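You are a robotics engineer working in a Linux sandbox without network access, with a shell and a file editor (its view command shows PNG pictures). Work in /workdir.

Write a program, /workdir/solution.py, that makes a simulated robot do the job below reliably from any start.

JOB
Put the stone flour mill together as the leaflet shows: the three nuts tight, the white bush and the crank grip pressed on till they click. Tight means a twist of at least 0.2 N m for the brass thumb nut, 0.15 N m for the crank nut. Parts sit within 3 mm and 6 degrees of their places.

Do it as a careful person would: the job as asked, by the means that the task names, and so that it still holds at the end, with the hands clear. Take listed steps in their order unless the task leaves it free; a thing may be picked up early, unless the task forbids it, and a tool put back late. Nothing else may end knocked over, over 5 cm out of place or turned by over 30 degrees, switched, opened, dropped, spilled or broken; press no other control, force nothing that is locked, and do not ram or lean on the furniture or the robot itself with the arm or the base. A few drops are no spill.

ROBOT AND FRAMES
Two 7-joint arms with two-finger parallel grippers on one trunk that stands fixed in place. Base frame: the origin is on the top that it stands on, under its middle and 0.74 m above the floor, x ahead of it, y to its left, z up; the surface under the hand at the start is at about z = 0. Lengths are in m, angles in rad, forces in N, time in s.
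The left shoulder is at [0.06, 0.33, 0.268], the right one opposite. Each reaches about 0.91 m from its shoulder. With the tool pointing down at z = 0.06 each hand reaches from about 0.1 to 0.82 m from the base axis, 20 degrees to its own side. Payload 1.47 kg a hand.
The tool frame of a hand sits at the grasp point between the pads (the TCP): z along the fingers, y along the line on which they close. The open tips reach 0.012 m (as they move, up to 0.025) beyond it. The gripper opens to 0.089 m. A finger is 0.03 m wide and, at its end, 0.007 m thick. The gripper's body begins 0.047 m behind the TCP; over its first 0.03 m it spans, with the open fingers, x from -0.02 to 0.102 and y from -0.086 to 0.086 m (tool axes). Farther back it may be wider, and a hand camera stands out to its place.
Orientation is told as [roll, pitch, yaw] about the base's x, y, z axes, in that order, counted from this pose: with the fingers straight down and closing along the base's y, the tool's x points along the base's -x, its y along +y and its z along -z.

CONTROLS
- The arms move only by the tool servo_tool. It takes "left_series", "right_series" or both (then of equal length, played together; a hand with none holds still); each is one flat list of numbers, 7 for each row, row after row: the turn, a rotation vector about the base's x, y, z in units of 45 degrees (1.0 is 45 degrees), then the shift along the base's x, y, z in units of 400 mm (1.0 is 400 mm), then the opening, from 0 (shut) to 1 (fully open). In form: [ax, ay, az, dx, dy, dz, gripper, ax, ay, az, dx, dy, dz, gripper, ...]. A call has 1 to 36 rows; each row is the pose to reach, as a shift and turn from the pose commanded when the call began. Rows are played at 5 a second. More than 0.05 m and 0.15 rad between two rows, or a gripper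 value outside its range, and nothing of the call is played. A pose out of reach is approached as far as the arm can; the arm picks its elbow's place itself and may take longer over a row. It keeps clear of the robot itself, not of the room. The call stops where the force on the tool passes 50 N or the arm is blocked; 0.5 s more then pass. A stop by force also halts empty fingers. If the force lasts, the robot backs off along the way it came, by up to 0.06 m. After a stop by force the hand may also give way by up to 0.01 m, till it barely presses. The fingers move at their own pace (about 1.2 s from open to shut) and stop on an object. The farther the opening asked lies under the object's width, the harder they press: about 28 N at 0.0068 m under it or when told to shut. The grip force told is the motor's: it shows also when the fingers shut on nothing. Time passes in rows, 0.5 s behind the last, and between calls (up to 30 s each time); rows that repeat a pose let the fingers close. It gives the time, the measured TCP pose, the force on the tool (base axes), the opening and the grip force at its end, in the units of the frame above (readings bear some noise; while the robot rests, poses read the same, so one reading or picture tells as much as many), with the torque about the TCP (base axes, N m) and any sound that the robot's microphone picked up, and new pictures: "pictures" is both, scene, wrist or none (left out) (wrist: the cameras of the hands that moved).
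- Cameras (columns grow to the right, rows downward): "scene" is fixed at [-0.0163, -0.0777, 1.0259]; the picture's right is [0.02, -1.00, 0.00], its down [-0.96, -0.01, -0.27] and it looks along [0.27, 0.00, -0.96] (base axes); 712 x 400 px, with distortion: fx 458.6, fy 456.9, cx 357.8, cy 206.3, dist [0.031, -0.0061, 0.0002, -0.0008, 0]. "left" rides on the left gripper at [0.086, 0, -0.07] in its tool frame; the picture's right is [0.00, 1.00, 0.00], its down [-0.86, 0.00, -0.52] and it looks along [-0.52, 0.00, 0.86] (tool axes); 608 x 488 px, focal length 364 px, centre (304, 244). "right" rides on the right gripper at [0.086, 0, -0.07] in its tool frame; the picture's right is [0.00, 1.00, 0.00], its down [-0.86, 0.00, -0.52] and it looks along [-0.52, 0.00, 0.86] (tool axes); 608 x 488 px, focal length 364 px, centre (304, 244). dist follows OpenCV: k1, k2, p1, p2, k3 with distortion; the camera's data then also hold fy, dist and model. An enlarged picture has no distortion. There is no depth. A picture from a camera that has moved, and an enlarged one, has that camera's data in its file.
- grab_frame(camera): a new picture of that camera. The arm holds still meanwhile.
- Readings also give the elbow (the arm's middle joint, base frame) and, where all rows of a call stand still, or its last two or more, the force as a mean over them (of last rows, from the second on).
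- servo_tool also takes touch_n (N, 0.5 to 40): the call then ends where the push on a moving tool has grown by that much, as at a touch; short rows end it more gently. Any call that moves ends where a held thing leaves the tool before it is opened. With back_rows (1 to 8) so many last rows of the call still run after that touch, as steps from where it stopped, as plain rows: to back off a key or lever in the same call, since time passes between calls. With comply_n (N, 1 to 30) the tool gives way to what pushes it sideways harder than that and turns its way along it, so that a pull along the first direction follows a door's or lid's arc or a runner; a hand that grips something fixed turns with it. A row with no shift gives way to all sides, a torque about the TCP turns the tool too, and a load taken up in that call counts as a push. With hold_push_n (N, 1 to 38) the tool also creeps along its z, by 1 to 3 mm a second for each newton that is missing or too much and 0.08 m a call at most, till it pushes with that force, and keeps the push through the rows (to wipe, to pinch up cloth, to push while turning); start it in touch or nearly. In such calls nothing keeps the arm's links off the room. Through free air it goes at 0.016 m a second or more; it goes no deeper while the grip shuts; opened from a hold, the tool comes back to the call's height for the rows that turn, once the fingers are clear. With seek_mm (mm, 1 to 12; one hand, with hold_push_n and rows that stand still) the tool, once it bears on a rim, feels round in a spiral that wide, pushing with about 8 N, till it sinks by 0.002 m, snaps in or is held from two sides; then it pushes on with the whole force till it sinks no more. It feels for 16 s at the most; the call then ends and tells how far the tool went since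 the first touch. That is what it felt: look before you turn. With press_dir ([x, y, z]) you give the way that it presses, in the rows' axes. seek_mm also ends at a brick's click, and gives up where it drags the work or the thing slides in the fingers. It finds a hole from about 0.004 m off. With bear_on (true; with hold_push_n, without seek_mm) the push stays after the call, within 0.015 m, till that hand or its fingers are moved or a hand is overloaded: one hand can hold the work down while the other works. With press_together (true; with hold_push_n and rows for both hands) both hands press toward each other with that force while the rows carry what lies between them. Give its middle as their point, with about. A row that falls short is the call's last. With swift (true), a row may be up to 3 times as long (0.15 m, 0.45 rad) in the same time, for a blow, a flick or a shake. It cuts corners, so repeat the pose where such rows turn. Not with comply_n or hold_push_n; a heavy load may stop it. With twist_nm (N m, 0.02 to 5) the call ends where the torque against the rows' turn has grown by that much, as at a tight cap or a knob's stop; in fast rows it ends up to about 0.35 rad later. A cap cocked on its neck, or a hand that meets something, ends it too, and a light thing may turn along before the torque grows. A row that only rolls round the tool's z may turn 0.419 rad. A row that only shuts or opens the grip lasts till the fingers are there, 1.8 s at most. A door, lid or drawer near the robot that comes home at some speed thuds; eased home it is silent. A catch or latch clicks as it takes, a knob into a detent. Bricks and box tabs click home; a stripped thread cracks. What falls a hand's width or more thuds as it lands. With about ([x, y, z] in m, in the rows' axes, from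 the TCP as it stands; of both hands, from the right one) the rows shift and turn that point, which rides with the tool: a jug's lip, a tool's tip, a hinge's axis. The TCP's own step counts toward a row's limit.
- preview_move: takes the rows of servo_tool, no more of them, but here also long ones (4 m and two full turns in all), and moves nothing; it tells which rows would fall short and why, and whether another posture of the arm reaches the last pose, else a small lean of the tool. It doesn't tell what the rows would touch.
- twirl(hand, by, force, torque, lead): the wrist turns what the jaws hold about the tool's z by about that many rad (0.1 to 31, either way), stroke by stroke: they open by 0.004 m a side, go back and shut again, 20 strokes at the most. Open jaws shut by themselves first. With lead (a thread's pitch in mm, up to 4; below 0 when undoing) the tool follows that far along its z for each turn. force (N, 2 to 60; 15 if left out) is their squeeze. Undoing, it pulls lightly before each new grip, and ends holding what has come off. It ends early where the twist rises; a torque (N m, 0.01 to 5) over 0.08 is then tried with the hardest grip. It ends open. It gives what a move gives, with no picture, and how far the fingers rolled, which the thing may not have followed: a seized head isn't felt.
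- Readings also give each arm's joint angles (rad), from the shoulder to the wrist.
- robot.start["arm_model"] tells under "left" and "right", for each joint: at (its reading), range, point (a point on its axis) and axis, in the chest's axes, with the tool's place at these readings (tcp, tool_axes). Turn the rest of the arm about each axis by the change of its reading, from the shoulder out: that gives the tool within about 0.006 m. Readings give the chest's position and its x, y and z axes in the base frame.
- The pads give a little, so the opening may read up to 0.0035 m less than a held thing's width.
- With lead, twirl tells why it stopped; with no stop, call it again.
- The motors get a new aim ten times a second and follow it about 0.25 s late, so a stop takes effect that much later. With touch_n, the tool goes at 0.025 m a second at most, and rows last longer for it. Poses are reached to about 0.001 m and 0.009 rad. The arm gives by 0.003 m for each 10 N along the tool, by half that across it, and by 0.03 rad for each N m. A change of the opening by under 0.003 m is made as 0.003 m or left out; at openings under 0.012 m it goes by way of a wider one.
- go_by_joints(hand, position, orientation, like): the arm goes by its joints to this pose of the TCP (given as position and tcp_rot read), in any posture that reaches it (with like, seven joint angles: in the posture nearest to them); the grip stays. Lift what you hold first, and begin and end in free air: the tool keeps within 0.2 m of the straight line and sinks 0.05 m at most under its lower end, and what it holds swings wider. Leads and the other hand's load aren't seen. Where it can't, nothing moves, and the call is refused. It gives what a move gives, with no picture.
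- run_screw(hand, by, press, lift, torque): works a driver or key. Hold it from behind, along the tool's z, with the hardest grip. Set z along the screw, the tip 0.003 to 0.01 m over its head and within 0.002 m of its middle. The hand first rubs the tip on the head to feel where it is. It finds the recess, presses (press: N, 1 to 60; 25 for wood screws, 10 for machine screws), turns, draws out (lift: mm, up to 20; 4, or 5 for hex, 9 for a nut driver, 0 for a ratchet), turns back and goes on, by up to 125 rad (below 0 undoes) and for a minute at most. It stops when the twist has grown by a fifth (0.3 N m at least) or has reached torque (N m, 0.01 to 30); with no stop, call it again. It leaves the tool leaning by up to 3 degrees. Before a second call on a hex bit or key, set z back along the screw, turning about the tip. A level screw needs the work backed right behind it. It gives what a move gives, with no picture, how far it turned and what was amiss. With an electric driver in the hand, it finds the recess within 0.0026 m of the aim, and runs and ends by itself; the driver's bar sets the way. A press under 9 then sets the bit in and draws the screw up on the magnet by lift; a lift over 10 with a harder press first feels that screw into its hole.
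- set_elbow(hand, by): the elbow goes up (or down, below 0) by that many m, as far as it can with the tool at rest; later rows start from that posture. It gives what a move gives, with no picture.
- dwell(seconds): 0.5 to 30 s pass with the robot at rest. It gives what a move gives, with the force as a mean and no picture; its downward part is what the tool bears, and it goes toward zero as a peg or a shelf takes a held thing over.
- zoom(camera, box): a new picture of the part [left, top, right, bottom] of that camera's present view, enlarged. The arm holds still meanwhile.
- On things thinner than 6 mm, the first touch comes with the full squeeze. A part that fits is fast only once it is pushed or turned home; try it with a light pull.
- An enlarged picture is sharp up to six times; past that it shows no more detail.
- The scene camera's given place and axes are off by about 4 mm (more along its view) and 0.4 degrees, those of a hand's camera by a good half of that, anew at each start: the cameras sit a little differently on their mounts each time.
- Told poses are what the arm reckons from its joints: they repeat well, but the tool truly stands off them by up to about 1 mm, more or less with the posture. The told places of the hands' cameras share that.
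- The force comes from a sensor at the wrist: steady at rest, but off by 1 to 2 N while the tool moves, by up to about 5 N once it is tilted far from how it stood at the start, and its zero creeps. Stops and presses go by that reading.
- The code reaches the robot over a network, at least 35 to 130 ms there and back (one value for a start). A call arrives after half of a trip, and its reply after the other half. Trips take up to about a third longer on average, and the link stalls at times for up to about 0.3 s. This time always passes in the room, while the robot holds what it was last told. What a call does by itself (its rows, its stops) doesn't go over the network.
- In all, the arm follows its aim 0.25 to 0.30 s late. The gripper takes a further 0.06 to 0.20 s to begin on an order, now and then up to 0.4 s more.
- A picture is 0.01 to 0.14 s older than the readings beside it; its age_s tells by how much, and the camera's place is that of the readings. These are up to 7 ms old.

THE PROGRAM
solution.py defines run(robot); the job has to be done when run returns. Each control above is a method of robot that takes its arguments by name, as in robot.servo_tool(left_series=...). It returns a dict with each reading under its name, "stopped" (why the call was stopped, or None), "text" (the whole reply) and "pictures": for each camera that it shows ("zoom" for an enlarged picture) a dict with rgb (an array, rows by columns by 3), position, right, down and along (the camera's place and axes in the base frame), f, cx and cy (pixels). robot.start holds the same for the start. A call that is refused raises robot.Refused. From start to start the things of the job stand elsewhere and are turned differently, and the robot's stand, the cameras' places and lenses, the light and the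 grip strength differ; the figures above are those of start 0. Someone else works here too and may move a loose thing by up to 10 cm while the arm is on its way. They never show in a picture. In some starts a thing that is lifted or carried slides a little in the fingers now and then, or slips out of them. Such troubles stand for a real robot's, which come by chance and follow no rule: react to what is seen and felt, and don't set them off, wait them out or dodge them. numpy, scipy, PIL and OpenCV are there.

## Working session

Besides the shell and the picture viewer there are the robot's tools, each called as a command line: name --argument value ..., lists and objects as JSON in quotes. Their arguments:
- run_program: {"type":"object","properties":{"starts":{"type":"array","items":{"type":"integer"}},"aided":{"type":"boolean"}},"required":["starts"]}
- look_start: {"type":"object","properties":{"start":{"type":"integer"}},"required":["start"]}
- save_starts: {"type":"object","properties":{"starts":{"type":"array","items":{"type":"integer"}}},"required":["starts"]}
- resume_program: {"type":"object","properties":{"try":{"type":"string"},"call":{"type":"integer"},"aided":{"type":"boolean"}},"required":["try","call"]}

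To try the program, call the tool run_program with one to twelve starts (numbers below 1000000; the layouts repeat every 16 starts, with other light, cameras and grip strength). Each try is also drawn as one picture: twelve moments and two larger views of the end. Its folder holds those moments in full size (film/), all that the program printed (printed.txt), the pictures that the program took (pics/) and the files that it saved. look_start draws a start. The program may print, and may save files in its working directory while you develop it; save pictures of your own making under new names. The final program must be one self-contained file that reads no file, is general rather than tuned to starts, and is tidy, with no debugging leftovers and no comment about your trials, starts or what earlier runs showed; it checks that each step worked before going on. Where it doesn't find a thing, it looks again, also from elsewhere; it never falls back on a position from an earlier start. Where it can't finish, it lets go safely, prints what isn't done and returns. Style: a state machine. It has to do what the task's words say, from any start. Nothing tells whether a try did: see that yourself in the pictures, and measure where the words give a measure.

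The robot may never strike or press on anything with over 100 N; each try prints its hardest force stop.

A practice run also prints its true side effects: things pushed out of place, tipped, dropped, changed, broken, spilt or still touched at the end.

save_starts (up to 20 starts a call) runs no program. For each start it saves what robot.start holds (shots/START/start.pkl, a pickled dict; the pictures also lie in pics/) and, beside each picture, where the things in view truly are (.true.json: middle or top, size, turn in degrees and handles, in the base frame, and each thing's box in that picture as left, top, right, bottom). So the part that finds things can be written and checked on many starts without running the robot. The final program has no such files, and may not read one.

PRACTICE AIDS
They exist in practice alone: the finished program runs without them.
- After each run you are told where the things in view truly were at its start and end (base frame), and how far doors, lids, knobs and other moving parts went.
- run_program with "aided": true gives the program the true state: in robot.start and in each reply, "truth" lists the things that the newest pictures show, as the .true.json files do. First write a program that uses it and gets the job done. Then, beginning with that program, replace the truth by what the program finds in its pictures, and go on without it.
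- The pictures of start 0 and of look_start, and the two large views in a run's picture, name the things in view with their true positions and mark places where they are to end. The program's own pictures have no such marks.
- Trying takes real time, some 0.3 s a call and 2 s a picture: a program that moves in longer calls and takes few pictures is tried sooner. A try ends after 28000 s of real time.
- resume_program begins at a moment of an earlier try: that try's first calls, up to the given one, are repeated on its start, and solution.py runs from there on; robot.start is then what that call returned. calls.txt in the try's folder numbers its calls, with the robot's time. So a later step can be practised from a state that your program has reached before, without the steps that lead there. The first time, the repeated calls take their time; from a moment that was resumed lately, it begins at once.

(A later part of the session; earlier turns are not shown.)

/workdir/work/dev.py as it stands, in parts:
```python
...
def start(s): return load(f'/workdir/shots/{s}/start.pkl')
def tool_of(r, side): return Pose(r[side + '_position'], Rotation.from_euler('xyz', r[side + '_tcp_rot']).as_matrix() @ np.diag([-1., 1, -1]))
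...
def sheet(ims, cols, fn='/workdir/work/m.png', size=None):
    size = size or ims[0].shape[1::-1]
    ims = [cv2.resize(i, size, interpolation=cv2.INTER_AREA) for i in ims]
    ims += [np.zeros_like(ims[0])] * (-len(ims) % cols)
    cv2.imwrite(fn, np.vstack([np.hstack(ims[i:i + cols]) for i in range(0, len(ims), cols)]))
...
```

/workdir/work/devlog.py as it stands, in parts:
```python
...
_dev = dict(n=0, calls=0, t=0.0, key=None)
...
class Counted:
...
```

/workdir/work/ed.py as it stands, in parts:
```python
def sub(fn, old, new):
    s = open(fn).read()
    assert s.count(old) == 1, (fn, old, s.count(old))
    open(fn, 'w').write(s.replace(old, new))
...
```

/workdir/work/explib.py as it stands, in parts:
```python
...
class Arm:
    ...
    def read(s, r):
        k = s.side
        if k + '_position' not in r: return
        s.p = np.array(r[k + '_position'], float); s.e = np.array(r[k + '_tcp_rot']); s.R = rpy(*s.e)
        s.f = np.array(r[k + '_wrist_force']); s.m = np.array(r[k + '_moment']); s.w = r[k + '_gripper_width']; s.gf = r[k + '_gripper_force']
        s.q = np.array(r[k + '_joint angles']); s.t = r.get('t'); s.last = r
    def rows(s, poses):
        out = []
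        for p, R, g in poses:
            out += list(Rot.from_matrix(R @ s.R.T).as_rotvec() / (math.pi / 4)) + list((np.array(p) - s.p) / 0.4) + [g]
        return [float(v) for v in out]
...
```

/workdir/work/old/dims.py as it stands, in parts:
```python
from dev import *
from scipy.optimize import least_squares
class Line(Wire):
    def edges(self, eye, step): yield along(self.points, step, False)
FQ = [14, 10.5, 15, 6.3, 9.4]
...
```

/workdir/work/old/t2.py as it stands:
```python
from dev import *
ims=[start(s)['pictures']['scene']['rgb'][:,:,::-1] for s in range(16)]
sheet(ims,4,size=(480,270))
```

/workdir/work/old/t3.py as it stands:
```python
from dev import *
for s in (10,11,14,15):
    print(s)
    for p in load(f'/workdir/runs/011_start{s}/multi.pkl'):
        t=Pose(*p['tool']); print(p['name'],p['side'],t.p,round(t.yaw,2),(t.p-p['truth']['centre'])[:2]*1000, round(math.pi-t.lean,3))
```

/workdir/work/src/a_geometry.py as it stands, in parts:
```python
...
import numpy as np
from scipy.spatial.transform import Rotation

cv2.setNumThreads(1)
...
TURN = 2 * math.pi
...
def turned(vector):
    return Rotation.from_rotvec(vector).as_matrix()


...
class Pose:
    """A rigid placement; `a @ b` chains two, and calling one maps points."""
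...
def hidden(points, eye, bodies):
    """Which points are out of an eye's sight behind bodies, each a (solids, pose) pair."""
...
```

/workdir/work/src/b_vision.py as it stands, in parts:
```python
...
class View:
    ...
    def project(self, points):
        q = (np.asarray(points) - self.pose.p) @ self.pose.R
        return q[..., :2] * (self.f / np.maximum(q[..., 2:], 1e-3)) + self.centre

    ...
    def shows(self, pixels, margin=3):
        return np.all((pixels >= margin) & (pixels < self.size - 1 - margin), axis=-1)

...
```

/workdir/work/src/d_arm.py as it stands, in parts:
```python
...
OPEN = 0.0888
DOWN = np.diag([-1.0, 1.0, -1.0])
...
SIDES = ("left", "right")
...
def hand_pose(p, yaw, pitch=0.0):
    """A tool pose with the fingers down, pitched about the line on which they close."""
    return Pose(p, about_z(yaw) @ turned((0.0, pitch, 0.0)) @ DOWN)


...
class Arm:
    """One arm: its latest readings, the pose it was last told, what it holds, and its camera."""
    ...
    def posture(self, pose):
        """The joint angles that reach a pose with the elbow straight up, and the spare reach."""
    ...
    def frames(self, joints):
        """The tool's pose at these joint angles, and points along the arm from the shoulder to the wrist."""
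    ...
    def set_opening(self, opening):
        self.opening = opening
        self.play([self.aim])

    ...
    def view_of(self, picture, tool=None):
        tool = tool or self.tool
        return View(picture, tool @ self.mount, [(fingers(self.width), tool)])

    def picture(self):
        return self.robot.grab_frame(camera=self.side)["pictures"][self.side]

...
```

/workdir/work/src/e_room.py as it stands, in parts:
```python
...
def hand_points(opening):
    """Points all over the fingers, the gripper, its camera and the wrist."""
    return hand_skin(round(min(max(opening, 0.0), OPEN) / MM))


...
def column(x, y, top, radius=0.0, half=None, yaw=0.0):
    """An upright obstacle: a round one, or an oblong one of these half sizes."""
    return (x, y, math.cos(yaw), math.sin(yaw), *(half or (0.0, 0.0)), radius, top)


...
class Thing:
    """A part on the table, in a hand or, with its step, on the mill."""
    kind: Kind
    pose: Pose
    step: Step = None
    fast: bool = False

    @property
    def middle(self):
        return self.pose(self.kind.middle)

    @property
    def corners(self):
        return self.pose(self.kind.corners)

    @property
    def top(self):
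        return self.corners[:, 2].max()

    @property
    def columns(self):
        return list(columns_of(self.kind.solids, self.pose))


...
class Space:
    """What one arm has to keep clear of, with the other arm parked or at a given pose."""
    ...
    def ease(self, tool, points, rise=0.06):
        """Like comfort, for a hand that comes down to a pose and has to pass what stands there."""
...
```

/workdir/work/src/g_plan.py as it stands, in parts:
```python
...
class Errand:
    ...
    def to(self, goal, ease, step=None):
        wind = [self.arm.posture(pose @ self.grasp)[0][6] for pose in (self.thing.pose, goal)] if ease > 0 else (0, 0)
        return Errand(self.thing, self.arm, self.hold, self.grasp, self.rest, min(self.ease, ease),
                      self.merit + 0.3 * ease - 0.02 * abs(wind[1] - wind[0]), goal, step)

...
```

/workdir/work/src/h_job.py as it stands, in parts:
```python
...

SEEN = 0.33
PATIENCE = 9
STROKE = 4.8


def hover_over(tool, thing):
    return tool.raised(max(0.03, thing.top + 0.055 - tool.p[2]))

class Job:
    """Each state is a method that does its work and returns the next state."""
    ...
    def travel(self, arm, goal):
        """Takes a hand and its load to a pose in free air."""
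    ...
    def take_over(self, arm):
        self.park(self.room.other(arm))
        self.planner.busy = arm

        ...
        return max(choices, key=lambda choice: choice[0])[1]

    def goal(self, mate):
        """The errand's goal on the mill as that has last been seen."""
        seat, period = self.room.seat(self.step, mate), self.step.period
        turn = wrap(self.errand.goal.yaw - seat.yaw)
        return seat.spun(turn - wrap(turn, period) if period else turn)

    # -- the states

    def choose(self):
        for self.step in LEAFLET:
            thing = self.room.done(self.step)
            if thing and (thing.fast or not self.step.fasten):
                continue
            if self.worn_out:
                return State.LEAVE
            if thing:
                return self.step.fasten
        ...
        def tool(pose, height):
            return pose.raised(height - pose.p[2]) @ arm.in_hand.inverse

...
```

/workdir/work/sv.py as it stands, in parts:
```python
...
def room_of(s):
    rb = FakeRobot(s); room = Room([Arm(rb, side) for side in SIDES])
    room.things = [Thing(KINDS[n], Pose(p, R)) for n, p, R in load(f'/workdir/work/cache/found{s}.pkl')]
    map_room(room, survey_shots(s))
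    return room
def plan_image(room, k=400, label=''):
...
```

```bash
cd /workdir/work; cat devlog.py build.py ed.py; cat sv.py t2.py; ls; ls cache
```

```text
# ---- development harness: overlays, call counting, checkpoints
import os, glob, pickle, time, sys
np.set_printoptions(precision=2, suppress=True, linewidth=200)
os.makedirs('fits', exist_ok=True); os.makedirs('states', exist_ok=True)
_dev = dict(n=0, calls=0, t=0.0, key=None)
def snap(view, tag, solids=None, pose=None, bodies=(), guess=None):
    im = view.rgb[:, :, ::-1].copy()
    if solids is not None:
        step = max(0.7e-3, 4 * view.grain(pose.p))
        for u, v in contour(solids, pose, view, step, bodies)[1]:
            im[int(round(v)), int(round(u))] = im[int(round(v)), int(round(u)) - 1] = (0, 0, 255)
    _dev['n'] += 1
    name = '%03d_%s' % (_dev['n'], tag.replace(' ', '_'))
    cv2.putText(im, name, (4, 18), 0, 0.6, (0, 255, 255), 2)
    cv2.imwrite('fits/%s.jpg' % name, im, [cv2.IMWRITE_JPEG_QUALITY, 93])
_fit_model = fit_model
def fit_model(solids, pose, views, freedom, bodies=(), pivot=None):
    fit = _fit_model(solids, pose, views, freedom, bodies, pivot)
    kinds = [k for k in globals().values() if isinstance(k, Kind) and any(s in k.solids for s in solids)]
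    if kinds and _dev.get('snaps', True):
        snap(views[0], kinds[0].name, solids, fit.pose, bodies)
        m = kinds[0].middle
        print('    fit %03d %-12s d %s turn %s share %.2f n %d' % (_dev['n'], kinds[0].name, (fit.pose(m) - pose(m)) @ freedom.axes / MM, np.degrees(turn_of(fit.pose.R @ pose.R.T) @ freedom.axes).round(1), fit.share, fit.count))
    return fit
class Counted:
    def __init__(self, robot):
        self._robot, self.start, self.Refused = robot, robot.start, robot.Refused
    def __getattr__(self, name):
        def call(**kw):
            _dev['calls'] += 1
            try:
                reply = getattr(self._robot, name)(**kw)
            except self.Refused as e:
                _dev['calls'] -= 1
                print('REFUSED', name, {k: np.array(v) for k, v in kw.items() if 'series' not in k}, _dev.get(kw.get('hand')), str(e)[:300]); raise
            odd = {k: v for k, v in reply.items() if k not in ('text', 'pictures', 'stopped', 't', 'chest position', 'chest axes') and 'joints allow' not in k and 'times; it has' not in k and 'mean force' not in k and 'touch' not in k and 'as much as was asked' not in str(v)
                   and k.split('_', 1)[-1] not in ('position', 'tcp_rot', 'wrist_force', 'moment', 'gripper_width', 'gripper_force', 'joint angles', 'elbow')}
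            if odd and name not in ('zoom', 'preview_move', 'grab_frame'): print('    !! call', _dev['calls'], name, str(odd)[:330])
            if 't' in reply and 'left_position' in reply:
                _dev['t'], _dev['key'] = reply['t'], _key(reply)
                for s in SIDES: _dev[s] = np.array(reply[s + '_joint angles'])
            return reply
        return call
def _key(reply):
    return '%.2f_%.3f' % (reply['t'], sum(reply['left_joint angles']) + 2 * sum(reply['right_joint angles']))
class _Saver(pickle.Pickler):
    def persistent_id(self, obj):
        if isinstance(obj, Counted): return 'robot'
        if isinstance(obj, Step) and obj in LEAFLET: return 'step:%d' % LEAFLET.index(obj)
        if isinstance(obj, Kind) or (isinstance(obj, type) and obj.__module__ == Pose.__module__):
            for name, value in globals().items():
                if value is obj: return 'global:' + name
class _Loader(pickle.Unpickler):
    def persistent_load(self, key):
        if key == 'robot': return self.robot
        return LEAFLET[int(key[5:])] if key.startswith('step:') else globals()[key[7:]]
def checkpoint(job, tag=''):
    if _dev['key']:
        with open('states/%s.pkl' % _dev['key'], 'wb') as f: _Saver(f).dump((job, _dev['calls'], _dev['n']))
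        print('[call %d t %.0f] %s' % (_dev['calls'], _dev['t'], tag))
def restored(robot):
    if robot.start.get('t', 0) > 0:
        paths = sorted(glob.glob('/workdir/runs/*/states/*.pkl'), reverse=True)
        here = np.array(_key(robot.start).split('_'), float)
        path = min(paths, key=lambda p: round(np.abs(np.array(os.path.basename(p)[:-4].split('_'), float) - here) @ (1, 20), 1))
        print('here', here)
        with open(path, 'rb') as f:
            loader = _Loader(f); loader.robot = robot
            job, _dev['calls'], _dev['n'] = loader.load()
        print('restored', path)
        return job

def _trace(name):
    method = getattr(Job, name)
    def traced(self):
        if name in ('choose',): checkpoint(self)
        t0 = time.process_time()
        print('%s  [call %d t %.0f]' % (name.upper(), _dev['calls'], _dev['t']), flush=True)
        try:
            nxt = method(self)
        finally:
            dt = time.process_time() - t0
            if dt > 1.5: print('    cpu %.1f' % dt)
        e = self.errand
        if name == 'choose' and nxt is State.LOCATE:
            tool = e.thing.pose @ e.grasp
            print('  errand', e.thing.kind.name, e.arm.side, 'from', e.thing.middle / MM, 'to', 'SEAT' if e.step else e.goal.p / MM, 'ease %.2f' % e.ease, 'w %.1f' % (e.hold.width / MM),
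                  'lean %.2f' % (math.pi - tool.lean), 'q7 %.1f %.1f' % (e.arm.posture(tool)[0][6], e.arm.posture(e.goal @ e.grasp)[0][6]))
        if name == 'grasp': print('    width %.1f' % (e.arm.width / MM), 'F', e.arm.force, 'grip', e.arm.reply[e.arm.side + '_gripper_force'], 'off', (e.arm.in_hand.p - e.grasp.inverse.p) / MM)
        if name in ('insert', 'slide') and e.arm.load: print('    at', (self.room.base.pose.inverse @ e.arm.load.pose).p / MM, 'seat', self.step.at / MM, 'F', e.arm.force)
        return nxt
    setattr(Job, name, traced)
for _s in State:
    if hasattr(Job, _s.name.lower()): _trace(_s.name.lower())
_twirl, _servo, _clamp = Arm.twirl, Arm.servo, Job.clamp_crank
def _traced_twirl(self, *a):
    r = _twirl(self, *a); print('    twirl z %.1f q7 %.2f' % (self.tool.p[2] / MM, self.joints[6]), 'F', self.force, self.reply['stopped']); return r
def _traced_servo(self, rows, **o):
    _servo(self, rows, **o)
    if sys._getframe(1).f_code.co_name == 'lean': print('    lean', self.tool.p / MM, 'F', self.force)
    elif self.reply['stopped'] is None and (np.linalg.norm(self.tool.p - rows[-1].p) > 6 * MM or self.tool.angle_to(rows[-1]) > 0.04): print('    !! short', self.side, (self.tool.p - rows[-1].p) / MM, rows[-1].p, 'angle %.2f' % self.tool.angle_to(rows[-1]), self.joints)
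def _traced_clamp(self, *a):
    r = _clamp(self, *a); arm = r[0]
    print('    clamp', arm.side, 'w %.1f' % (arm.width / MM), 'F', arm.force, 'grip', arm.reply[arm.side + '_gripper_force'], 'joints', arm.joints)
    snap(arm.view_of(arm.picture()), 'clamp'); return r
Arm.twirl, Arm.servo, Job.clamp_crank = _traced_twirl, _traced_servo, _traced_clamp
_roll, _twice = Arm.roll, Job.sight_twice
def _traced_roll(self, angle, *a, **o):
    t0 = time.time(); r = _roll(self, angle, *a, **o)
    if o: print('    roll %.1f' % angle, r, 'z %.1f w %.1f q7 %.2f' % (self.tool.p[2] / MM, self.width / MM, self.joints[6]), 'F', self.force, 'M', np.array(self.reply[self.side + '_moment']), 't %.0f real %.0f' % (_dev['t'], time.time() - t0), self.reply['stopped'], flush=True)
    return r
def _traced_twice(self, arm, thing):
    p = thing.pose.p; _twice(self, arm, thing); print('    twice', (thing.pose.p - p) / MM, 'z %.1f' % (thing.pose.p[2] / MM))
Arm.roll, Job.sight_twice = _traced_roll, _traced_twice
def run(robot):
    robot = Counted(robot)
    job = restored(robot)
    job.run(State.CHOOSE) if job else Job(robot).run()
#!/usr/bin/env python3
"""build.py [extra files...] -> /workdir/solution.py"""
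import sys, glob, os
here = os.path.dirname(os.path.abspath(__file__))
text = ''.join(open(f).read() for f in sorted(glob.glob(here + '/src/*.py')))
for f in sys.argv[1:]:
    text += '\n\n' + open(os.path.join(here, f)).read()
open('/workdir/solution.py', 'w').write(text)
print(len(text.splitlines()), 'lines')
def sub(fn, old, new):
    s = open(fn).read()
    assert s.count(old) == 1, (fn, old, s.count(old))
    open(fn, 'w').write(s.replace(old, new))
def between(fn, a, b, new):
    s = open(fn).read()
    i = s.index(a); j = s.index(b, i) if b else len(s)
    open(fn, 'w').write(s[:i] + new + s[j:])
A, B, C, D, E, F, G, H = ('/workdir/work/src/%s.py' % n for n in 'a_geometry b_vision c_parts d_arm e_room f_find g_plan h_job'.split())
from dev import *
from bundle import rundir
def mounts(s):
    fn = f'/workdir/work/cache/mounts{s}.pkl'
    if not os.path.exists(fn):
        os.makedirs('/workdir/work/cache', exist_ok=True)
        pics = load(rundir(s) + '/survey.pkl')
        m = {side: camera_mount([p for p in pics if p['side'] == side]) for side in SIDES}
        pickle.dump({k: (v.p, v.R) for k, v in m.items()}, open(fn, 'wb'))
    return {k: Pose(*v) for k, v in load(fn).items()}
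def survey_views(s):
    m = mounts(s)
    return [View(p, Pose(*p['tool']) @ m[p['side']], [(fingers(p['w']), Pose(*p['tool']))]) for p in load(rundir(s) + '/survey.pkl') if p['side'] != 'scene']
def truths(s):
    out = []
    for f in glob.glob(f'/workdir/shots/{s}/pics/*.true.json'):
        for t in json.load(open(f))['things']:
            if not any(t['name'] == o['name'] and t['centre'] == o['centre'] for o in out): out.append(t)
    return out
def survey_shots(s):
    vs = survey_views(s)
    greys = [table_grey(vs[k::2]) for k in (0, 1)]
    return [Shot(v, greys[i % 2]) for i, v in enumerate(vs)]
class FakeRobot:
    def __init__(self, s): self.start = start(s)
NAMES = {'mill base': BASE, 'flour drawer': DRAWER, 'cork pad': CORK, 'bed stone': BED, 'stone spring': SPRING, 'runner stone': RUNNER, 'stone casing': CASING, 'mill pillar': PILLAR, 'mill bridge': BRIDGE,
         'grain hopper': HOPPER, 'hopper lid': LID, 'drive shaft': SHAFT, 'mill crank': CRANK, 'crank washer': WASHER, 'brass thumb nut': NUT, 'shaft bush': BUSH, 'crank nut': CRANK_NUT, 'crank grip': GRIP}
def survey_shots(s):
    vs = survey_views(s); rb = FakeRobot(s); arms = [Arm(rb, side) for side in SIDES]
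    greys = [table_grey(vs[k::2]) for k in (0, 1)]
    out = []
    for i, v in enumerate(vs):
        links = [np.linspace(a.shoulder * (1, 1, 0), a.shoulder, 9) for a in arms]
        a = arms[i % 2]; links.append(a.frames(a.posture(v.bodies[0][1])[0])[1][:5])
        out.append(Shot(v, greys[i % 2], np.vstack(links)))
    return out
KINDS = {k.name: k for k in list(globals().values()) if isinstance(k, Kind)}
def room_of(s):
    rb = FakeRobot(s); room = Room([Arm(rb, side) for side in SIDES])
    room.things = [Thing(KINDS[n], Pose(p, R)) for n, p, R in load(f'/workdir/work/cache/found{s}.pkl')]
    map_room(room, survey_shots(s))
    return room
def plan_image(room, k=400, label=''):
    im = np.full((int(0.9 * k), int(1.7 * k), 3), 255, np.uint8)
    def px(p): p = np.asarray(p); return np.round(np.stack([(0.85 - p[..., 1]) * k, (0.85 - p[..., 0]) * k], -1)).astype(np.int32)
    for x, y, c, s, a, b, r, top in room.clutter + TRUNK + [foot_of(arm) for arm in room.arms]:
        g = int(220 - 200 * min(top / 0.3, 1))
        if a: cv2.fillPoly(im, [px([(x + c * u - s * v, y + s * u + c * v) for u, v in ((a + r, b + r), (-a - r, b + r), (-a - r, -b - r), (a + r, -b - r))])], (g, g, g))
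        else: cv2.circle(im, px((x, y)).tolist(), int(r * k), (g, g, g), -1)
    for t in room.things:
        for o in outlines(t.kind, t.pose, px): cv2.fillPoly(im, [o], (0, 160, 0) if t.kind is BASE else (0, 0, 220))
        cv2.putText(im, {'crank nut': 'CN', 'brass nut': 'N', 'crank grip': 'G'}.get(t.kind.name, t.kind.name[:3]), (px(t.middle) + (6, -4)).tolist(), 0, 0.35, (200, 0, 0), 1)
    cv2.putText(im, label, (5, im.shape[0] - 5), 0, 0.6, (0, 0, 0), 2)
    return im
from sv import *
import sys
KIT = [BASE] + [HOLDER if s.kind is SHAFT else s.kind for s in LEAFLET]; NAMES['drive shaft'] = HOLDER
for s in map(int, sys.argv[1].split(',')):
    shots = survey_shots(s); T = truths(s); chart = Chart(2 * MM)
    t0 = time.time(); things = find_parts(KIT, shots, chart); out = []
    for th in things:
        tt = [t for t in T if NAMES.get(t['name']) is th.kind]
        d = min([apart(t['centre'], th.middle) for t in tt], default=np.nan) / MM
        rivals = [o for _, o in find_parts.found if o.kind is th.kind and not any(overlap(o, x) for x in things)]
        rival = max(rivals, key=lambda o: o.score, default=None)
        others = [o for _, o in find_parts.found if o.kind is not th.kind and overlap(o, th)]
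        other = max(others, key=lambda o: o.score, default=None)
        full = len(tt) == KIT.count(th.kind)
        if (full and d > 5) or th.score < 0.95 or (rival and th.score - rival.score < 0.15) or (other and th.score - other.score < 0.1):
            out.append('   %-11s d %4.0f score %.2f shape %.2f %s' % (th.kind.name, d, th.score, th.shape, np.round(th.dbg, 2)) + (' rival %.2f sh %.2f %s at %s' % (rival.score, rival.shape, np.round(getattr(rival, 'dbg', 0), 2), rival.middle[:2].round(2)) if rival and th.score - rival.score < 0.15 else '') + (' other %s %.2f' % (other.kind.name, other.score) if other and th.score - other.score < 0.1 else ''))
    missing = collections.Counter(k.name for k in KIT) - collections.Counter(t.kind.name for t in things)
    print(s, '%.1fs' % (time.time() - t0), dict(missing), *out, sep='\n' if out else ' ', flush=True)
    pickle.dump([(t.kind.name, t.pose.p, t.pose.R) for t in things], open(f'cache/found{s}.pkl', 'wb'))
a.txt
b.txt
build.py
bundle.py
cache
dev.py
devlog.py
ed.py
exp10.py
exp6.py
exp9.py
explib.py
leaf_a.png
leaf_b.png
leaf_c.png
ls.py
m.png
old
ortho.py
run11.py
run9.py
src
sv.py
t1.py
t2.py
t3.py
cand0.pkl
cand1.pkl
cand10.pkl
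cand11.pkl
cand12.pkl
cand13.pkl
cand14.pkl
cand15.pkl
cand2.pkl
cand3.pkl
cand4.pkl
cand5.pkl
cand6.pkl
cand7.pkl
cand8.pkl
cand9.pkl
found0.pkl
found1.pkl
found10.pkl
found11.pkl
found12.pkl
found13.pkl
found14.pkl
found15.pkl
found2.pkl
found3.pkl
found4.pkl
found5.pkl
found6.pkl
found7.pkl
found8.pkl
found9.pkl
mounts0.pkl
mounts1.pkl
mounts10.pkl
mounts11.pkl
mounts12.pkl
mounts13.pkl
mounts14.pkl
mounts15.pkl
mounts2.pkl
mounts3.pkl
mounts4.pkl
mounts5.pkl
mounts6.pkl
mounts7.pkl
mounts8.pkl
mounts9.pkl
```

```bash
cd /workdir/work; cat dev.py; ls /workdir /workdir/runs; cat t3.py
```

```text
import glob, pickle, json, os, time
_src = os.path.join(os.path.dirname(os.path.abspath(__file__)), 'src')
for _f in sorted(glob.glob(_src + '/*.py')):
    exec(compile(open(_f).read(), _f, 'exec'))
np.set_printoptions(precision=3, suppress=True, linewidth=170)
def load(f): return pickle.load(open(f, 'rb'))
def start(s): return load(f'/workdir/shots/{s}/start.pkl')
def tool_of(r, side): return Pose(r[side + '_position'], Rotation.from_euler('xyz', r[side + '_tcp_rot']).as_matrix() @ np.diag([-1., 1, -1]))
def draw(view, solids, pose, bodies=(), im=None, colour=(0, 0, 255), step=0.7e-3, up=1, gamma=1.0):
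    if im is None:
        im = view.rgb[:, :, ::-1].copy()
        if gamma != 1: im = (255 * (im / 255.) ** gamma).astype(np.uint8)
        im = cv2.resize(im, None, fx=up, fy=up, interpolation=cv2.INTER_CUBIC)
    for u, v in (contour(solids, pose, view, step, bodies)[1] + 0.5) * up - 0.5:
        im[int(round(v)), int(round(u))] = colour
        if up > 1: im[int(round(v)), int(round(u)) - 1] = colour
    return im
def sheet(ims, cols, fn='/workdir/work/m.png', size=None):
    size = size or ims[0].shape[1::-1]
    ims = [cv2.resize(i, size, interpolation=cv2.INTER_AREA) for i in ims]
    ims += [np.zeros_like(ims[0])] * (-len(ims) % cols)
    cv2.imwrite(fn, np.vstack([np.hstack(ims[i:i + cols]) for i in range(0, len(ims), cols)]))
def pic_view(path):
    j = json.load(open(path + '.json')); j['rgb'] = cv2.imread(path + '.png')[:, :, ::-1]
    return told_view(j)
def told_view(j):
    R = np.array([j['right'], j['down'], j['along']], float).T
    u, _, vt = np.linalg.svd(R)
    return View(j, Pose(j['position'], u @ vt))
/workdir:
pics
runs
shots
solution.py
start0
work

/workdir/runs:
002_start15
003_start15
004_start15
005_start0
006_start12
006_start14
007_start11
008_start11
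009_start0
009_start11
009_start3
009_start6
010_start0
010_start1
010_start2
010_start3
010_start4
010_start5
010_start6
010_start7
011_start10
011_start11
011_start12
011_start13
011_start14
011_start15
011_start8
011_start9
012_start14
013_start0
014_start0
015_start0
016_start0
017_start0
018_start0
019_start0
020_start0
021_start0
022_start0
023_start0
024_start0
025_start0
from sv import *
ims = []
for s, name, kind in ((0, 'drive shaft', HOLDER), (3, 'drive shaft', HOLDER), (12, 'flour drawer', DRAWER), (9, 'flour drawer', DRAWER), (7, 'flour drawer', DRAWER), (1, 'mill pillar', PILLAR)):
    shots = survey_shots(s); t = max([t for t in truths(s) if t['name'] == name], key=lambda t: t['centre'][0])
    for shape, pose in candidates(kind, rests(kind, False)[0], shots, Chart(2 * MM), 20):
        th = Thing(kind, pose)
        if apart(th.middle, t['centre']) < 0.02:
            print(s, name, shape, (th.middle - t['centre']) / MM, np.degrees(pose.yaw), t['yaw'], likeness(th, shots), getattr(th, 'dbg', 0), [(round(sh.sight_of(th), 1), sh.colour_of(th).round(2)) for sh in shots if sh.sight_of(th) > 0.4])
            sh = max(shots, key=lambda sh: sh.sight_of(th)); ims.append(draw(sh.view.cut(th.corners, 0.02), kind.solids, th.pose, up=3))
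sheet(ims, 6, size=(300, 300))
```

View /workdir/start0/pics/000_scene.png

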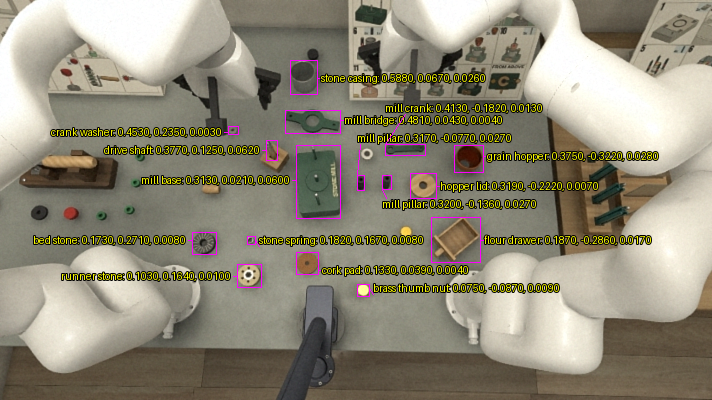

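```bash
cd /workdir/work; cat > t4.py <<'EOF'
from sv import *
ims=[]
P=[]
for s in range(16):
    room=room_of(s); ims.append(plan_image(room, 280, str(s)))
    P+= [t.middle for t in room.things]
    print(s, [np.round(a.tool.p,2) for a in room.arms], [round(a.tool.yaw,2) for a in room.arms])
P=np.array(P); print(P.min(0),P.max(0))
sheet(ims,4)
EOF
python3 t4.py
```

```text
0 [array([0.37, 0.14, 0.32]), array([ 0.44, -0.15,  0.29])] [-0.0, -0.0]
1 [array([0.38, 0.27, 0.31]), array([ 0.38, -0.08,  0.36])] [-0.0, -0.0]
2 [array([0.37, 0.13, 0.37]), array([ 0.35, -0.18,  0.34])] [-0.0, -0.0]
3 [array([0.38, 0.08, 0.31]), array([ 0.44, -0.3 ,  0.26])] [-0.0, -0.0]
4 [array([0.37, 0.14, 0.34]), array([ 0.43, -0.16,  0.29])] [-0.0, -0.0]
5 [array([0.37, 0.13, 0.33]), array([ 0.44, -0.21,  0.27])] [0.0, -0.0]
6 [array([0.46, 0.  , 0.32]), array([ 0.19, -0.71,  0.27])] [-0.0, -0.0]
7 [array([0.38, 0.07, 0.36]), array([ 0.41, -0.34,  0.26])] [0.0, 0.0]
8 [array([0.45, 0.29, 0.26]), array([ 0.45, -0.09,  0.27])] [-0.0, -0.0]
9 [array([0.49, 0.35, 0.26]), array([ 0.39, -0.06,  0.32])] [0.0, -0.0]
10 [array([0.37, 0.12, 0.33]), array([ 0.44, -0.15,  0.26])] [-0.0, -0.0]
11 [array([0.38, 0.11, 0.31]), array([ 0.35, -0.17,  0.35])] [-0.0, 0.0]
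12 [array([0.38, 0.1 , 0.3 ]), array([ 0.38, -0.26,  0.34])] [-0.0, 0.0]
13 [array([0.38, 0.27, 0.32]), array([ 0.46, -0.05,  0.26])] [0.0, -0.0]
14 [array([0.46, 0.07, 0.26]), array([ 0.37, -0.28,  0.31])] [-0.0, -0.0]
15 [array([0.37, 0.12, 0.35]), array([ 0.4 , -0.23,  0.29])] [-0.0, 0.0]
[ 0.041 -0.653  0.002] [0.669 0.462 0.06 ]
```

View /workdir/work/m.png

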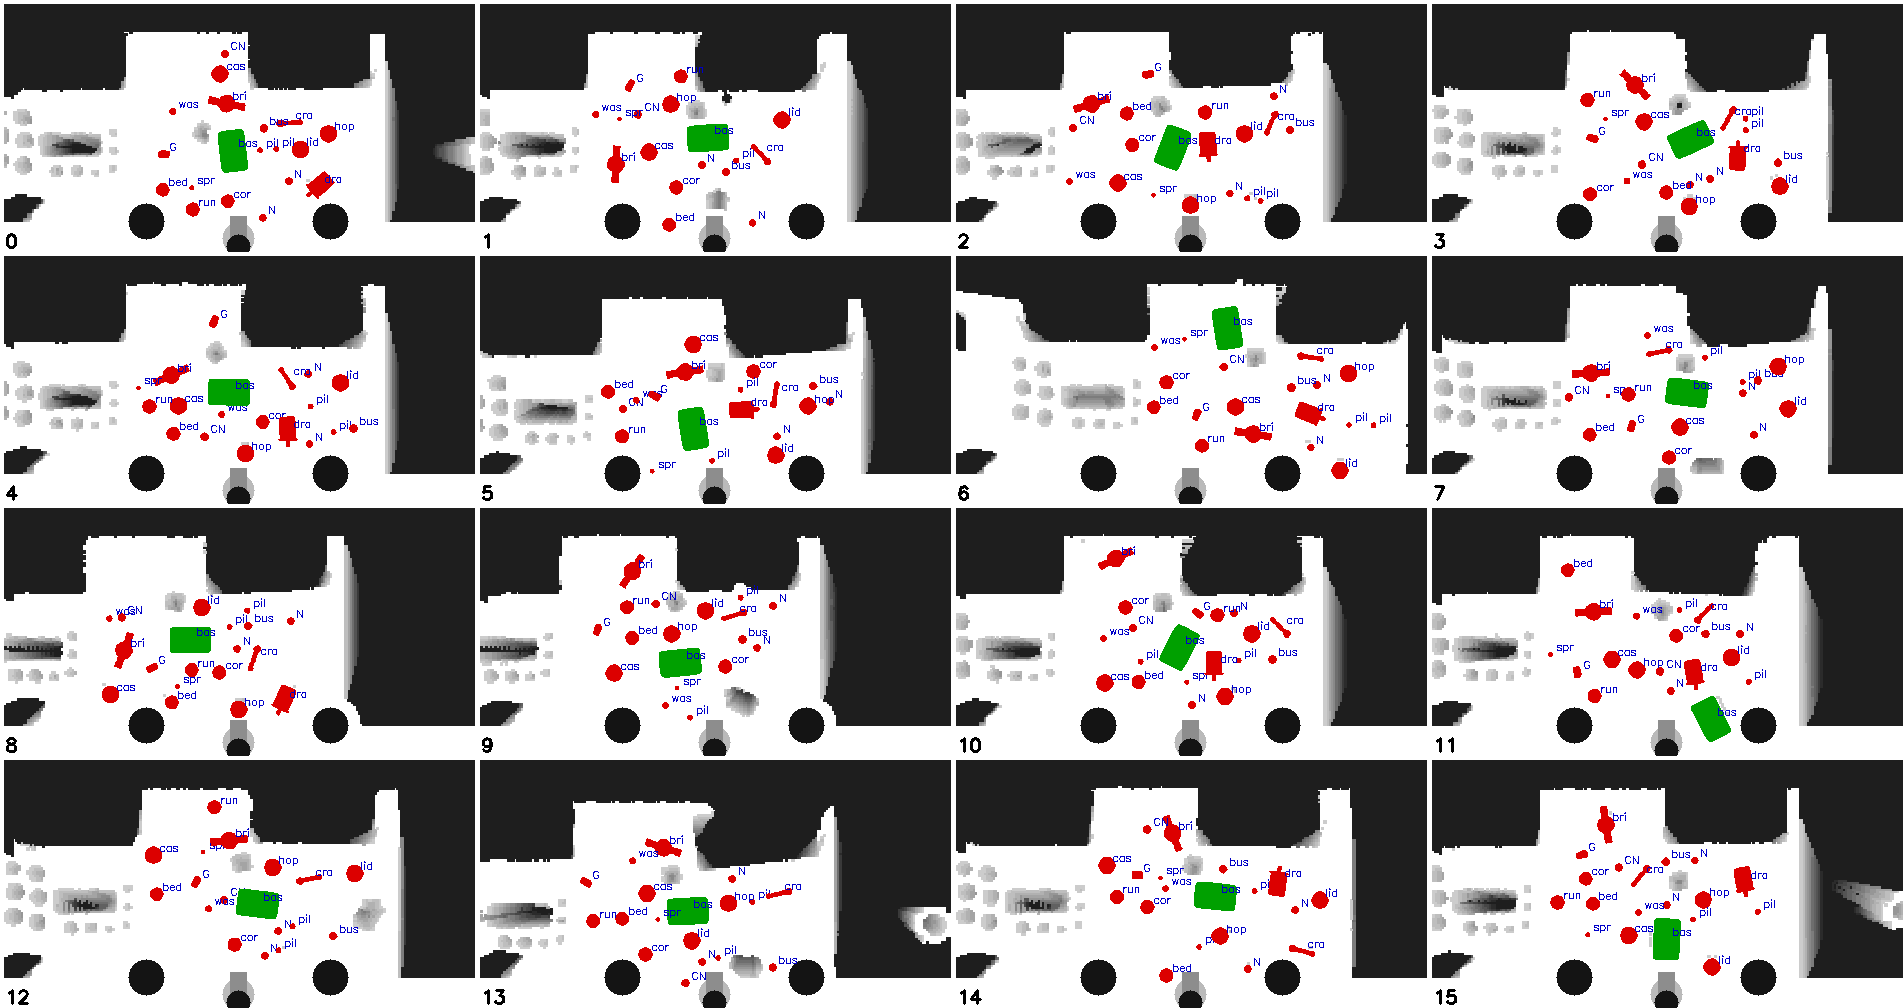

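```bash
cd /workdir/work; cp -r src old/src4; cat > e1.py <<'EOF'
from ed import *
sub(A, "from scipy.spatial.transform import Rotation\n", "from scipy.optimize import least_squares\nfrom scipy.spatial.transform import Rotation\n")
sub(H, '''SEEN = 0.33
PATIENCE = 9
STROKE = 4.8
''', '''SEEN = 0.33
PATIENCE = 9
STROKE = 4.8
STATIONS = ((0.29, 0.66, 2), (0.30, 0.46, 3), (0.53, 0.48, 2), (0.56, 0.20, 2), (0.46, 0.05, 1), (0.30, 0.30, 1),
            (0.26, 0.14, 2), (0.20, 0.06, 1))
UNKNOWN_TABLE = [column(0.55, 0, CLUTTER_TOP, half=(0.3, 1)), column(0.78, 0, 1, half=(0.1, 1))]
''')
sub(H, '''    # -- the states

''', '''    def photograph(self, arm, stations):
        """Wide pictures from those of the stations that the arm gets to."""
        self.take_over(arm)
        arm.set_opening(OPEN)
        taken = []
        for station in stations:
            if Space(self.room, arm).ease(station, hand_points(OPEN), 0.0) > 0:
                self.travel(arm, station)
                taken.append((arm.picture(), arm.tool, np.vstack([each.spine for each in self.arms])))
        return taken

    # -- the states

''')
sub(D, '''    @property
    def clicked(self):''', '''    @property
    def spine(self):
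        """Points along the arm from its foot to its wrist."""
        return np.vstack([np.linspace(self.shoulder * (1, 1, 0), self.shoulder, 9), self.frames(self.joints)[1]])

    @property
    def clicked(self):''')
EOF
python3 e1.py
cat > fake.py <<'EOF'
from sv import *
class Kin:
    """Kinematic stand-in: plays rows perfectly."""
    class Refused(Exception): pass
    def __init__(self, s):
        self.start = start(s); self.state = dict(self.start); self.t = 0.0; self.calls = 0
        self.arms = {side: Arm(self, side) for side in SIDES}; self.widths = None; self.log = []
    def put(self, side, pose, width=None, joints=None):
        a = self.arms[side]; j, reach = a.posture(pose)
        if joints is None and np.abs(j - self.state[side + '_joint angles'])[6] > 6: print('      ?? wind jump')
        if reach < 0 or abs(j[6]) > 3.0: print('      ?? limit', side, pose.p, j, reach)
        self.state[side + '_position'] = pose.p; self.state[side + '_tcp_rot'] = Rotation.from_matrix(pose.R @ DOWN).as_euler('xyz')
        self.state[side + '_joint angles'] = j
        if width is not None: self.state[side + '_gripper_width'] = width
    def reply(self, **more):
        self.calls += 1
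        return {**self.state, 't': self.t, 'stopped': None, **more}
    def servo_tool(self, left_series=None, right_series=None, **o):
        side = 'left' if left_series else 'right'; rows = np.reshape(left_series or right_series, (-1, 7))
        pose = tool_of(self.state, side); last = rows[-1]
        prev = np.zeros(7)
        for r in rows:
            assert np.linalg.norm(r[3:6] - prev[3:6]) * 0.4 <= 0.0501, 'long row'
            prev = r
        self.t += 0.2 * len(rows) + 0.7
        self.put(side, Pose(pose.p + 0.4 * last[3:6], turned(last[:3] * math.pi / 4) @ pose.R), max(last[6] * OPEN, self.widths or 0))
        return self.reply()
    def go_by_joints(self, hand, position, orientation, like):
        self.t += 1 + 1.0 * np.abs(np.array(like) - self.state[hand + '_joint angles']).max()
        self.put(hand, Pose(position, Rotation.from_euler('xyz', orientation).as_matrix() @ DOWN), joints=like)
        return self.reply()
    def grab_frame(self, camera): return self.reply(pictures=self.start['pictures'])
    def dwell(self, seconds): return self.reply()
EOF
cat > t5.py <<'EOF'
from fake import *
cover = None
for s in range(16):
    rb = Kin(s); job = Job(rb); job.room.clutter = UNKNOWN_TABLE; t0 = time.time(); views = []
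    for arm in job.arms:
        st = [hand_pose((x, arm.sign * y, 0.33), arm.sign * q * TURN / 4, 0.35) for x, y, q in STATIONS]
        if s == 0: print([round(Space(job.room, arm).ease(p, hand_points(OPEN), 0.0), 2) for p in st]); print(np.array([arm.posture(p)[0] for p in st]))
        taken = job.photograph(arm, st)
        views += [arm.view_of(p, tool) for p, tool, _ in taken]
    print(s, len(views), 'sim %.0f calls %d cpu %.1f' % (rb.t, rb.calls, time.time() - t0))
x, y = np.meshgrid(np.arange(0.8, -0.01, -0.05), np.arange(0.8, -0.81, -0.05), indexing='ij')
P = np.stack([x, y, 0 * x], -1).reshape(-1, 3)
n = sum(v.shows(v.project(P)) & ~hidden(P, v.pose.p, v.bodies) for v in views).reshape(x.shape)
for xx, row in zip(x[:, 0], n): print('%.2f' % xx, ' '.join('%2d' % k for k in row))
EOF
python3 t5.py
```

```text
[np.float64(1.22), 1.18, np.float64(1.2), np.float64(1.2), np.float64(1.22), 1.18, 1.09, 1.17]
[[-1.13  -0.401  0.     2.211  0.339  1.2   -1.233]
 [-0.201 -0.823  0.     2.471 -0.346  1.432  1.407]
 [-0.355 -0.207  0.     2.081  0.148  0.946 -0.422]
 [ 0.291 -0.133  0.     2.009 -0.122  0.936  0.347]
 [ 0.476 -0.113  0.     1.945  0.338  1.169 -1.205]
 [-0.227 -0.809  0.     2.435  0.341  1.599 -1.802]
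 [ 1.001 -0.909  0.     2.536 -0.302  1.334  1.045]
 [ 0.949 -0.867  0.     2.538  0.217  1.193 -0.673]]
[np.float64(1.22), 1.18, np.float64(1.2), np.float64(1.2), np.float64(1.22), 1.18, 1.09, 1.17]
[[-1.13  -0.401  0.     2.211  0.339  1.2   -1.233]
 [-0.201 -0.823  0.     2.471 -0.346  1.432  1.407]
 [-0.355 -0.207  0.     2.081  0.148  0.946 -0.422]
 [ 0.291 -0.133  0.     2.009 -0.122  0.936  0.347]
 [ 0.476 -0.113  0.     1.945  0.338  1.169 -1.205]
 [-0.227 -0.809  0.     2.435  0.341  1.599 -1.802]
 [ 1.001 -0.909  0.     2.536 -0.302  1.334  1.045]
 [ 0.949 -0.867  0.     2.538  0.217  1.193 -0.673]]
0 16 sim 53 calls 38 cpu 0.4
1 16 sim 52 calls 37 cpu 0.3
2 16 sim 52 calls 37 cpu 0.3
      ?? limit right [ 0.44  -0.302  0.32 ] [ 0.072 -0.333  0.     2.115 -0.     1.362 -3.07 ] 0.21644107807081092
3 16 sim 54 calls 38 cpu 0.4
4 16 sim 53 calls 38 cpu 0.4
5 16 sim 54 calls 38 cpu 0.4
6 16 sim 53 calls 38 cpu 0.4
      ?? limit right [ 0.409 -0.344  0.34 ] [-0.04  -0.437  0.     2.144 -0.001  1.44   3.102] 0.22348079038258056
7 16 sim 54 calls 38 cpu 0.4
      ?? limit left [0.446 0.294 0.259] [ 0.093 -0.296  0.     2.258 -0.002  1.183 -3.048] 0.2520095339694555
      ?? limit left [0.446 0.294 0.32 ] [ 0.093 -0.313  0.     2.097 -0.002  1.36  -3.048] 0.21212234339462166
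8 16 sim 55 calls 39 cpu 0.4
      ?? limit left [0.485 0.347 0.261] [-0.039 -0.167  0.     2.128 -0.     1.185  3.105] 0.2194492419759746
      ?? limit left [0.485 0.347 0.32 ] [-0.039 -0.183  0.     1.975 -0.     1.353  3.105] 0.1835519053347729
9 16 sim 57 calls 39 cpu 0.3
10 16 sim 54 calls 38 cpu 0.4
11 16 sim 52 calls 37 cpu 0.3
12 16 sim 52 calls 37 cpu 0.3
13 16 sim 54 calls 38 cpu 0.4
14 16 sim 53 calls 38 cpu 0.3
15 16 sim 54 calls 38 cpu 0.3
0.80  0  0  0  0  0  0  0  0  0  0  0  1  1  1  1  1  2  1  1  1  1  1  0  0  0  0  0  0  0  0  0  0  0
0.75  0  1  1  1  1  1  2  2  2  2  2  2  3  3  4  4  4  4  4  3  3  2  2  2  2  2  2  1  1  1  1  1  0
0.70  1  1  1  1  2  1  2  2  2  2  2  2  2  3  4  4  4  4  4  3  2  2  2  2  2  2  2  1  2  1  1  1  1
0.65  1  1  1  1  1  1  3  4  5  5  5  3  2  4  4  4  4  4  4  4  2  3  5  5  5  4  3  1  1  1  1  1  1
0.60  1  1  1  2  2  2  3  4  5  5  5  4  4  5  5  4  4  4  5  5  4  4  5  5  5  4  3  2  2  2  1  1  1
0.55  1  1  1  2  2  3  3  3  5  5  4  5  5  7  6  5  4  5  6  7  5  5  4  5  5  3  3  3  2  2  1  1  1
0.50  2  2  2  4  4  4  4  4  6  5  4  4  5  9  8  6  6  6  8  9  5  4  4  5  6  4  4  4  4  4  2  2  2
0.45  2  2  2  4  4  5  5  6  6  7  6  6  7 11 10  8  6  8 10 11  7  6  6  7  6  6  5  5  4  4  2  2  2
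0.40  2  2  1  4  4  5  5  5  7  8  6  5  6 11 10  7  6  7 10 11  6  5  6  8  7  5  5  5  4  4  1  2  2
0.35  2  1  1  4  4  5  4  5  7  8  6  6  6 11 10  7  6  7 10 11  6  6  6  8  7  5  4  5  4  4  1  1  2
0.30  1  1  1  4  4  4  4  5  7  8  7  6  7  9 10  7  6  7 10  9  7  6  7  8  7  5  4  4  4  4  1  1  1
0.25  1  1  1  4  4  4  4  5  8  8  6  5  6  9  9  7  8  7  9  9  6  5  6  8  8  5  4  4  4  4  1  1  1
0.20  1  1  2  4  4  4  5  5  7  7  7  5  6  9  9  7  8  7  9  9  6  5  7  7  7  5  5  4  4  4  2  1  1
0.15  1  1  1  3  3  3  4  3  5  4  5  4  6  8  8  5  6  5  8  8  6  4  5  4  5  3  4  3  3  3  1  1  1
0.10  1  1  1  3  3  2  3  2  3  2  5  4  5  7  6  3  4  3  6  7  5  4  5  2  3  2  3  2  3  3  1  1  1
0.05  1  1  1  2  2  2  3  1  3  3  4  3  4  4  4  3  4  3  4  4  4  3  4  3  3  1  3  2  2  2  1  1  1
-0.00  1  1  1  2  2  2  2  2  3  3  3  3  2  4  4  4  4  4  4  4  2  3  3  3  3  2  2  2  2  2  1  1  1
```

```bash
cd /workdir/work; cat > run12.py <<'EOF'
def run(robot):
    robot = Counted(robot)
    job = Job(robot); job.room.clutter = UNKNOWN_TABLE
    out = {'start': {k: v for k, v in robot.start.items() if k != 'pictures'}, 'pictures': robot.start['pictures']}
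    for arm in job.arms:
        st = [hand_pose((x, arm.sign * y, 0.33), arm.sign * q * TURN / 4, 0.35) for x, y, q in STATIONS]
        out[arm.side] = [(p, (t.p, t.R), l) for p, t, l in job.photograph(arm, st)]
    pickle.dump(out, open('survey.pkl', 'wb'))
    print(_dev['calls'], _dev['t'])
EOF
python3 build.py devlog.py run12.py; df -h /workdir | tail -1
```

```text
2195 lines
/dev/vda        252G  2.4G   79G   3% /
```

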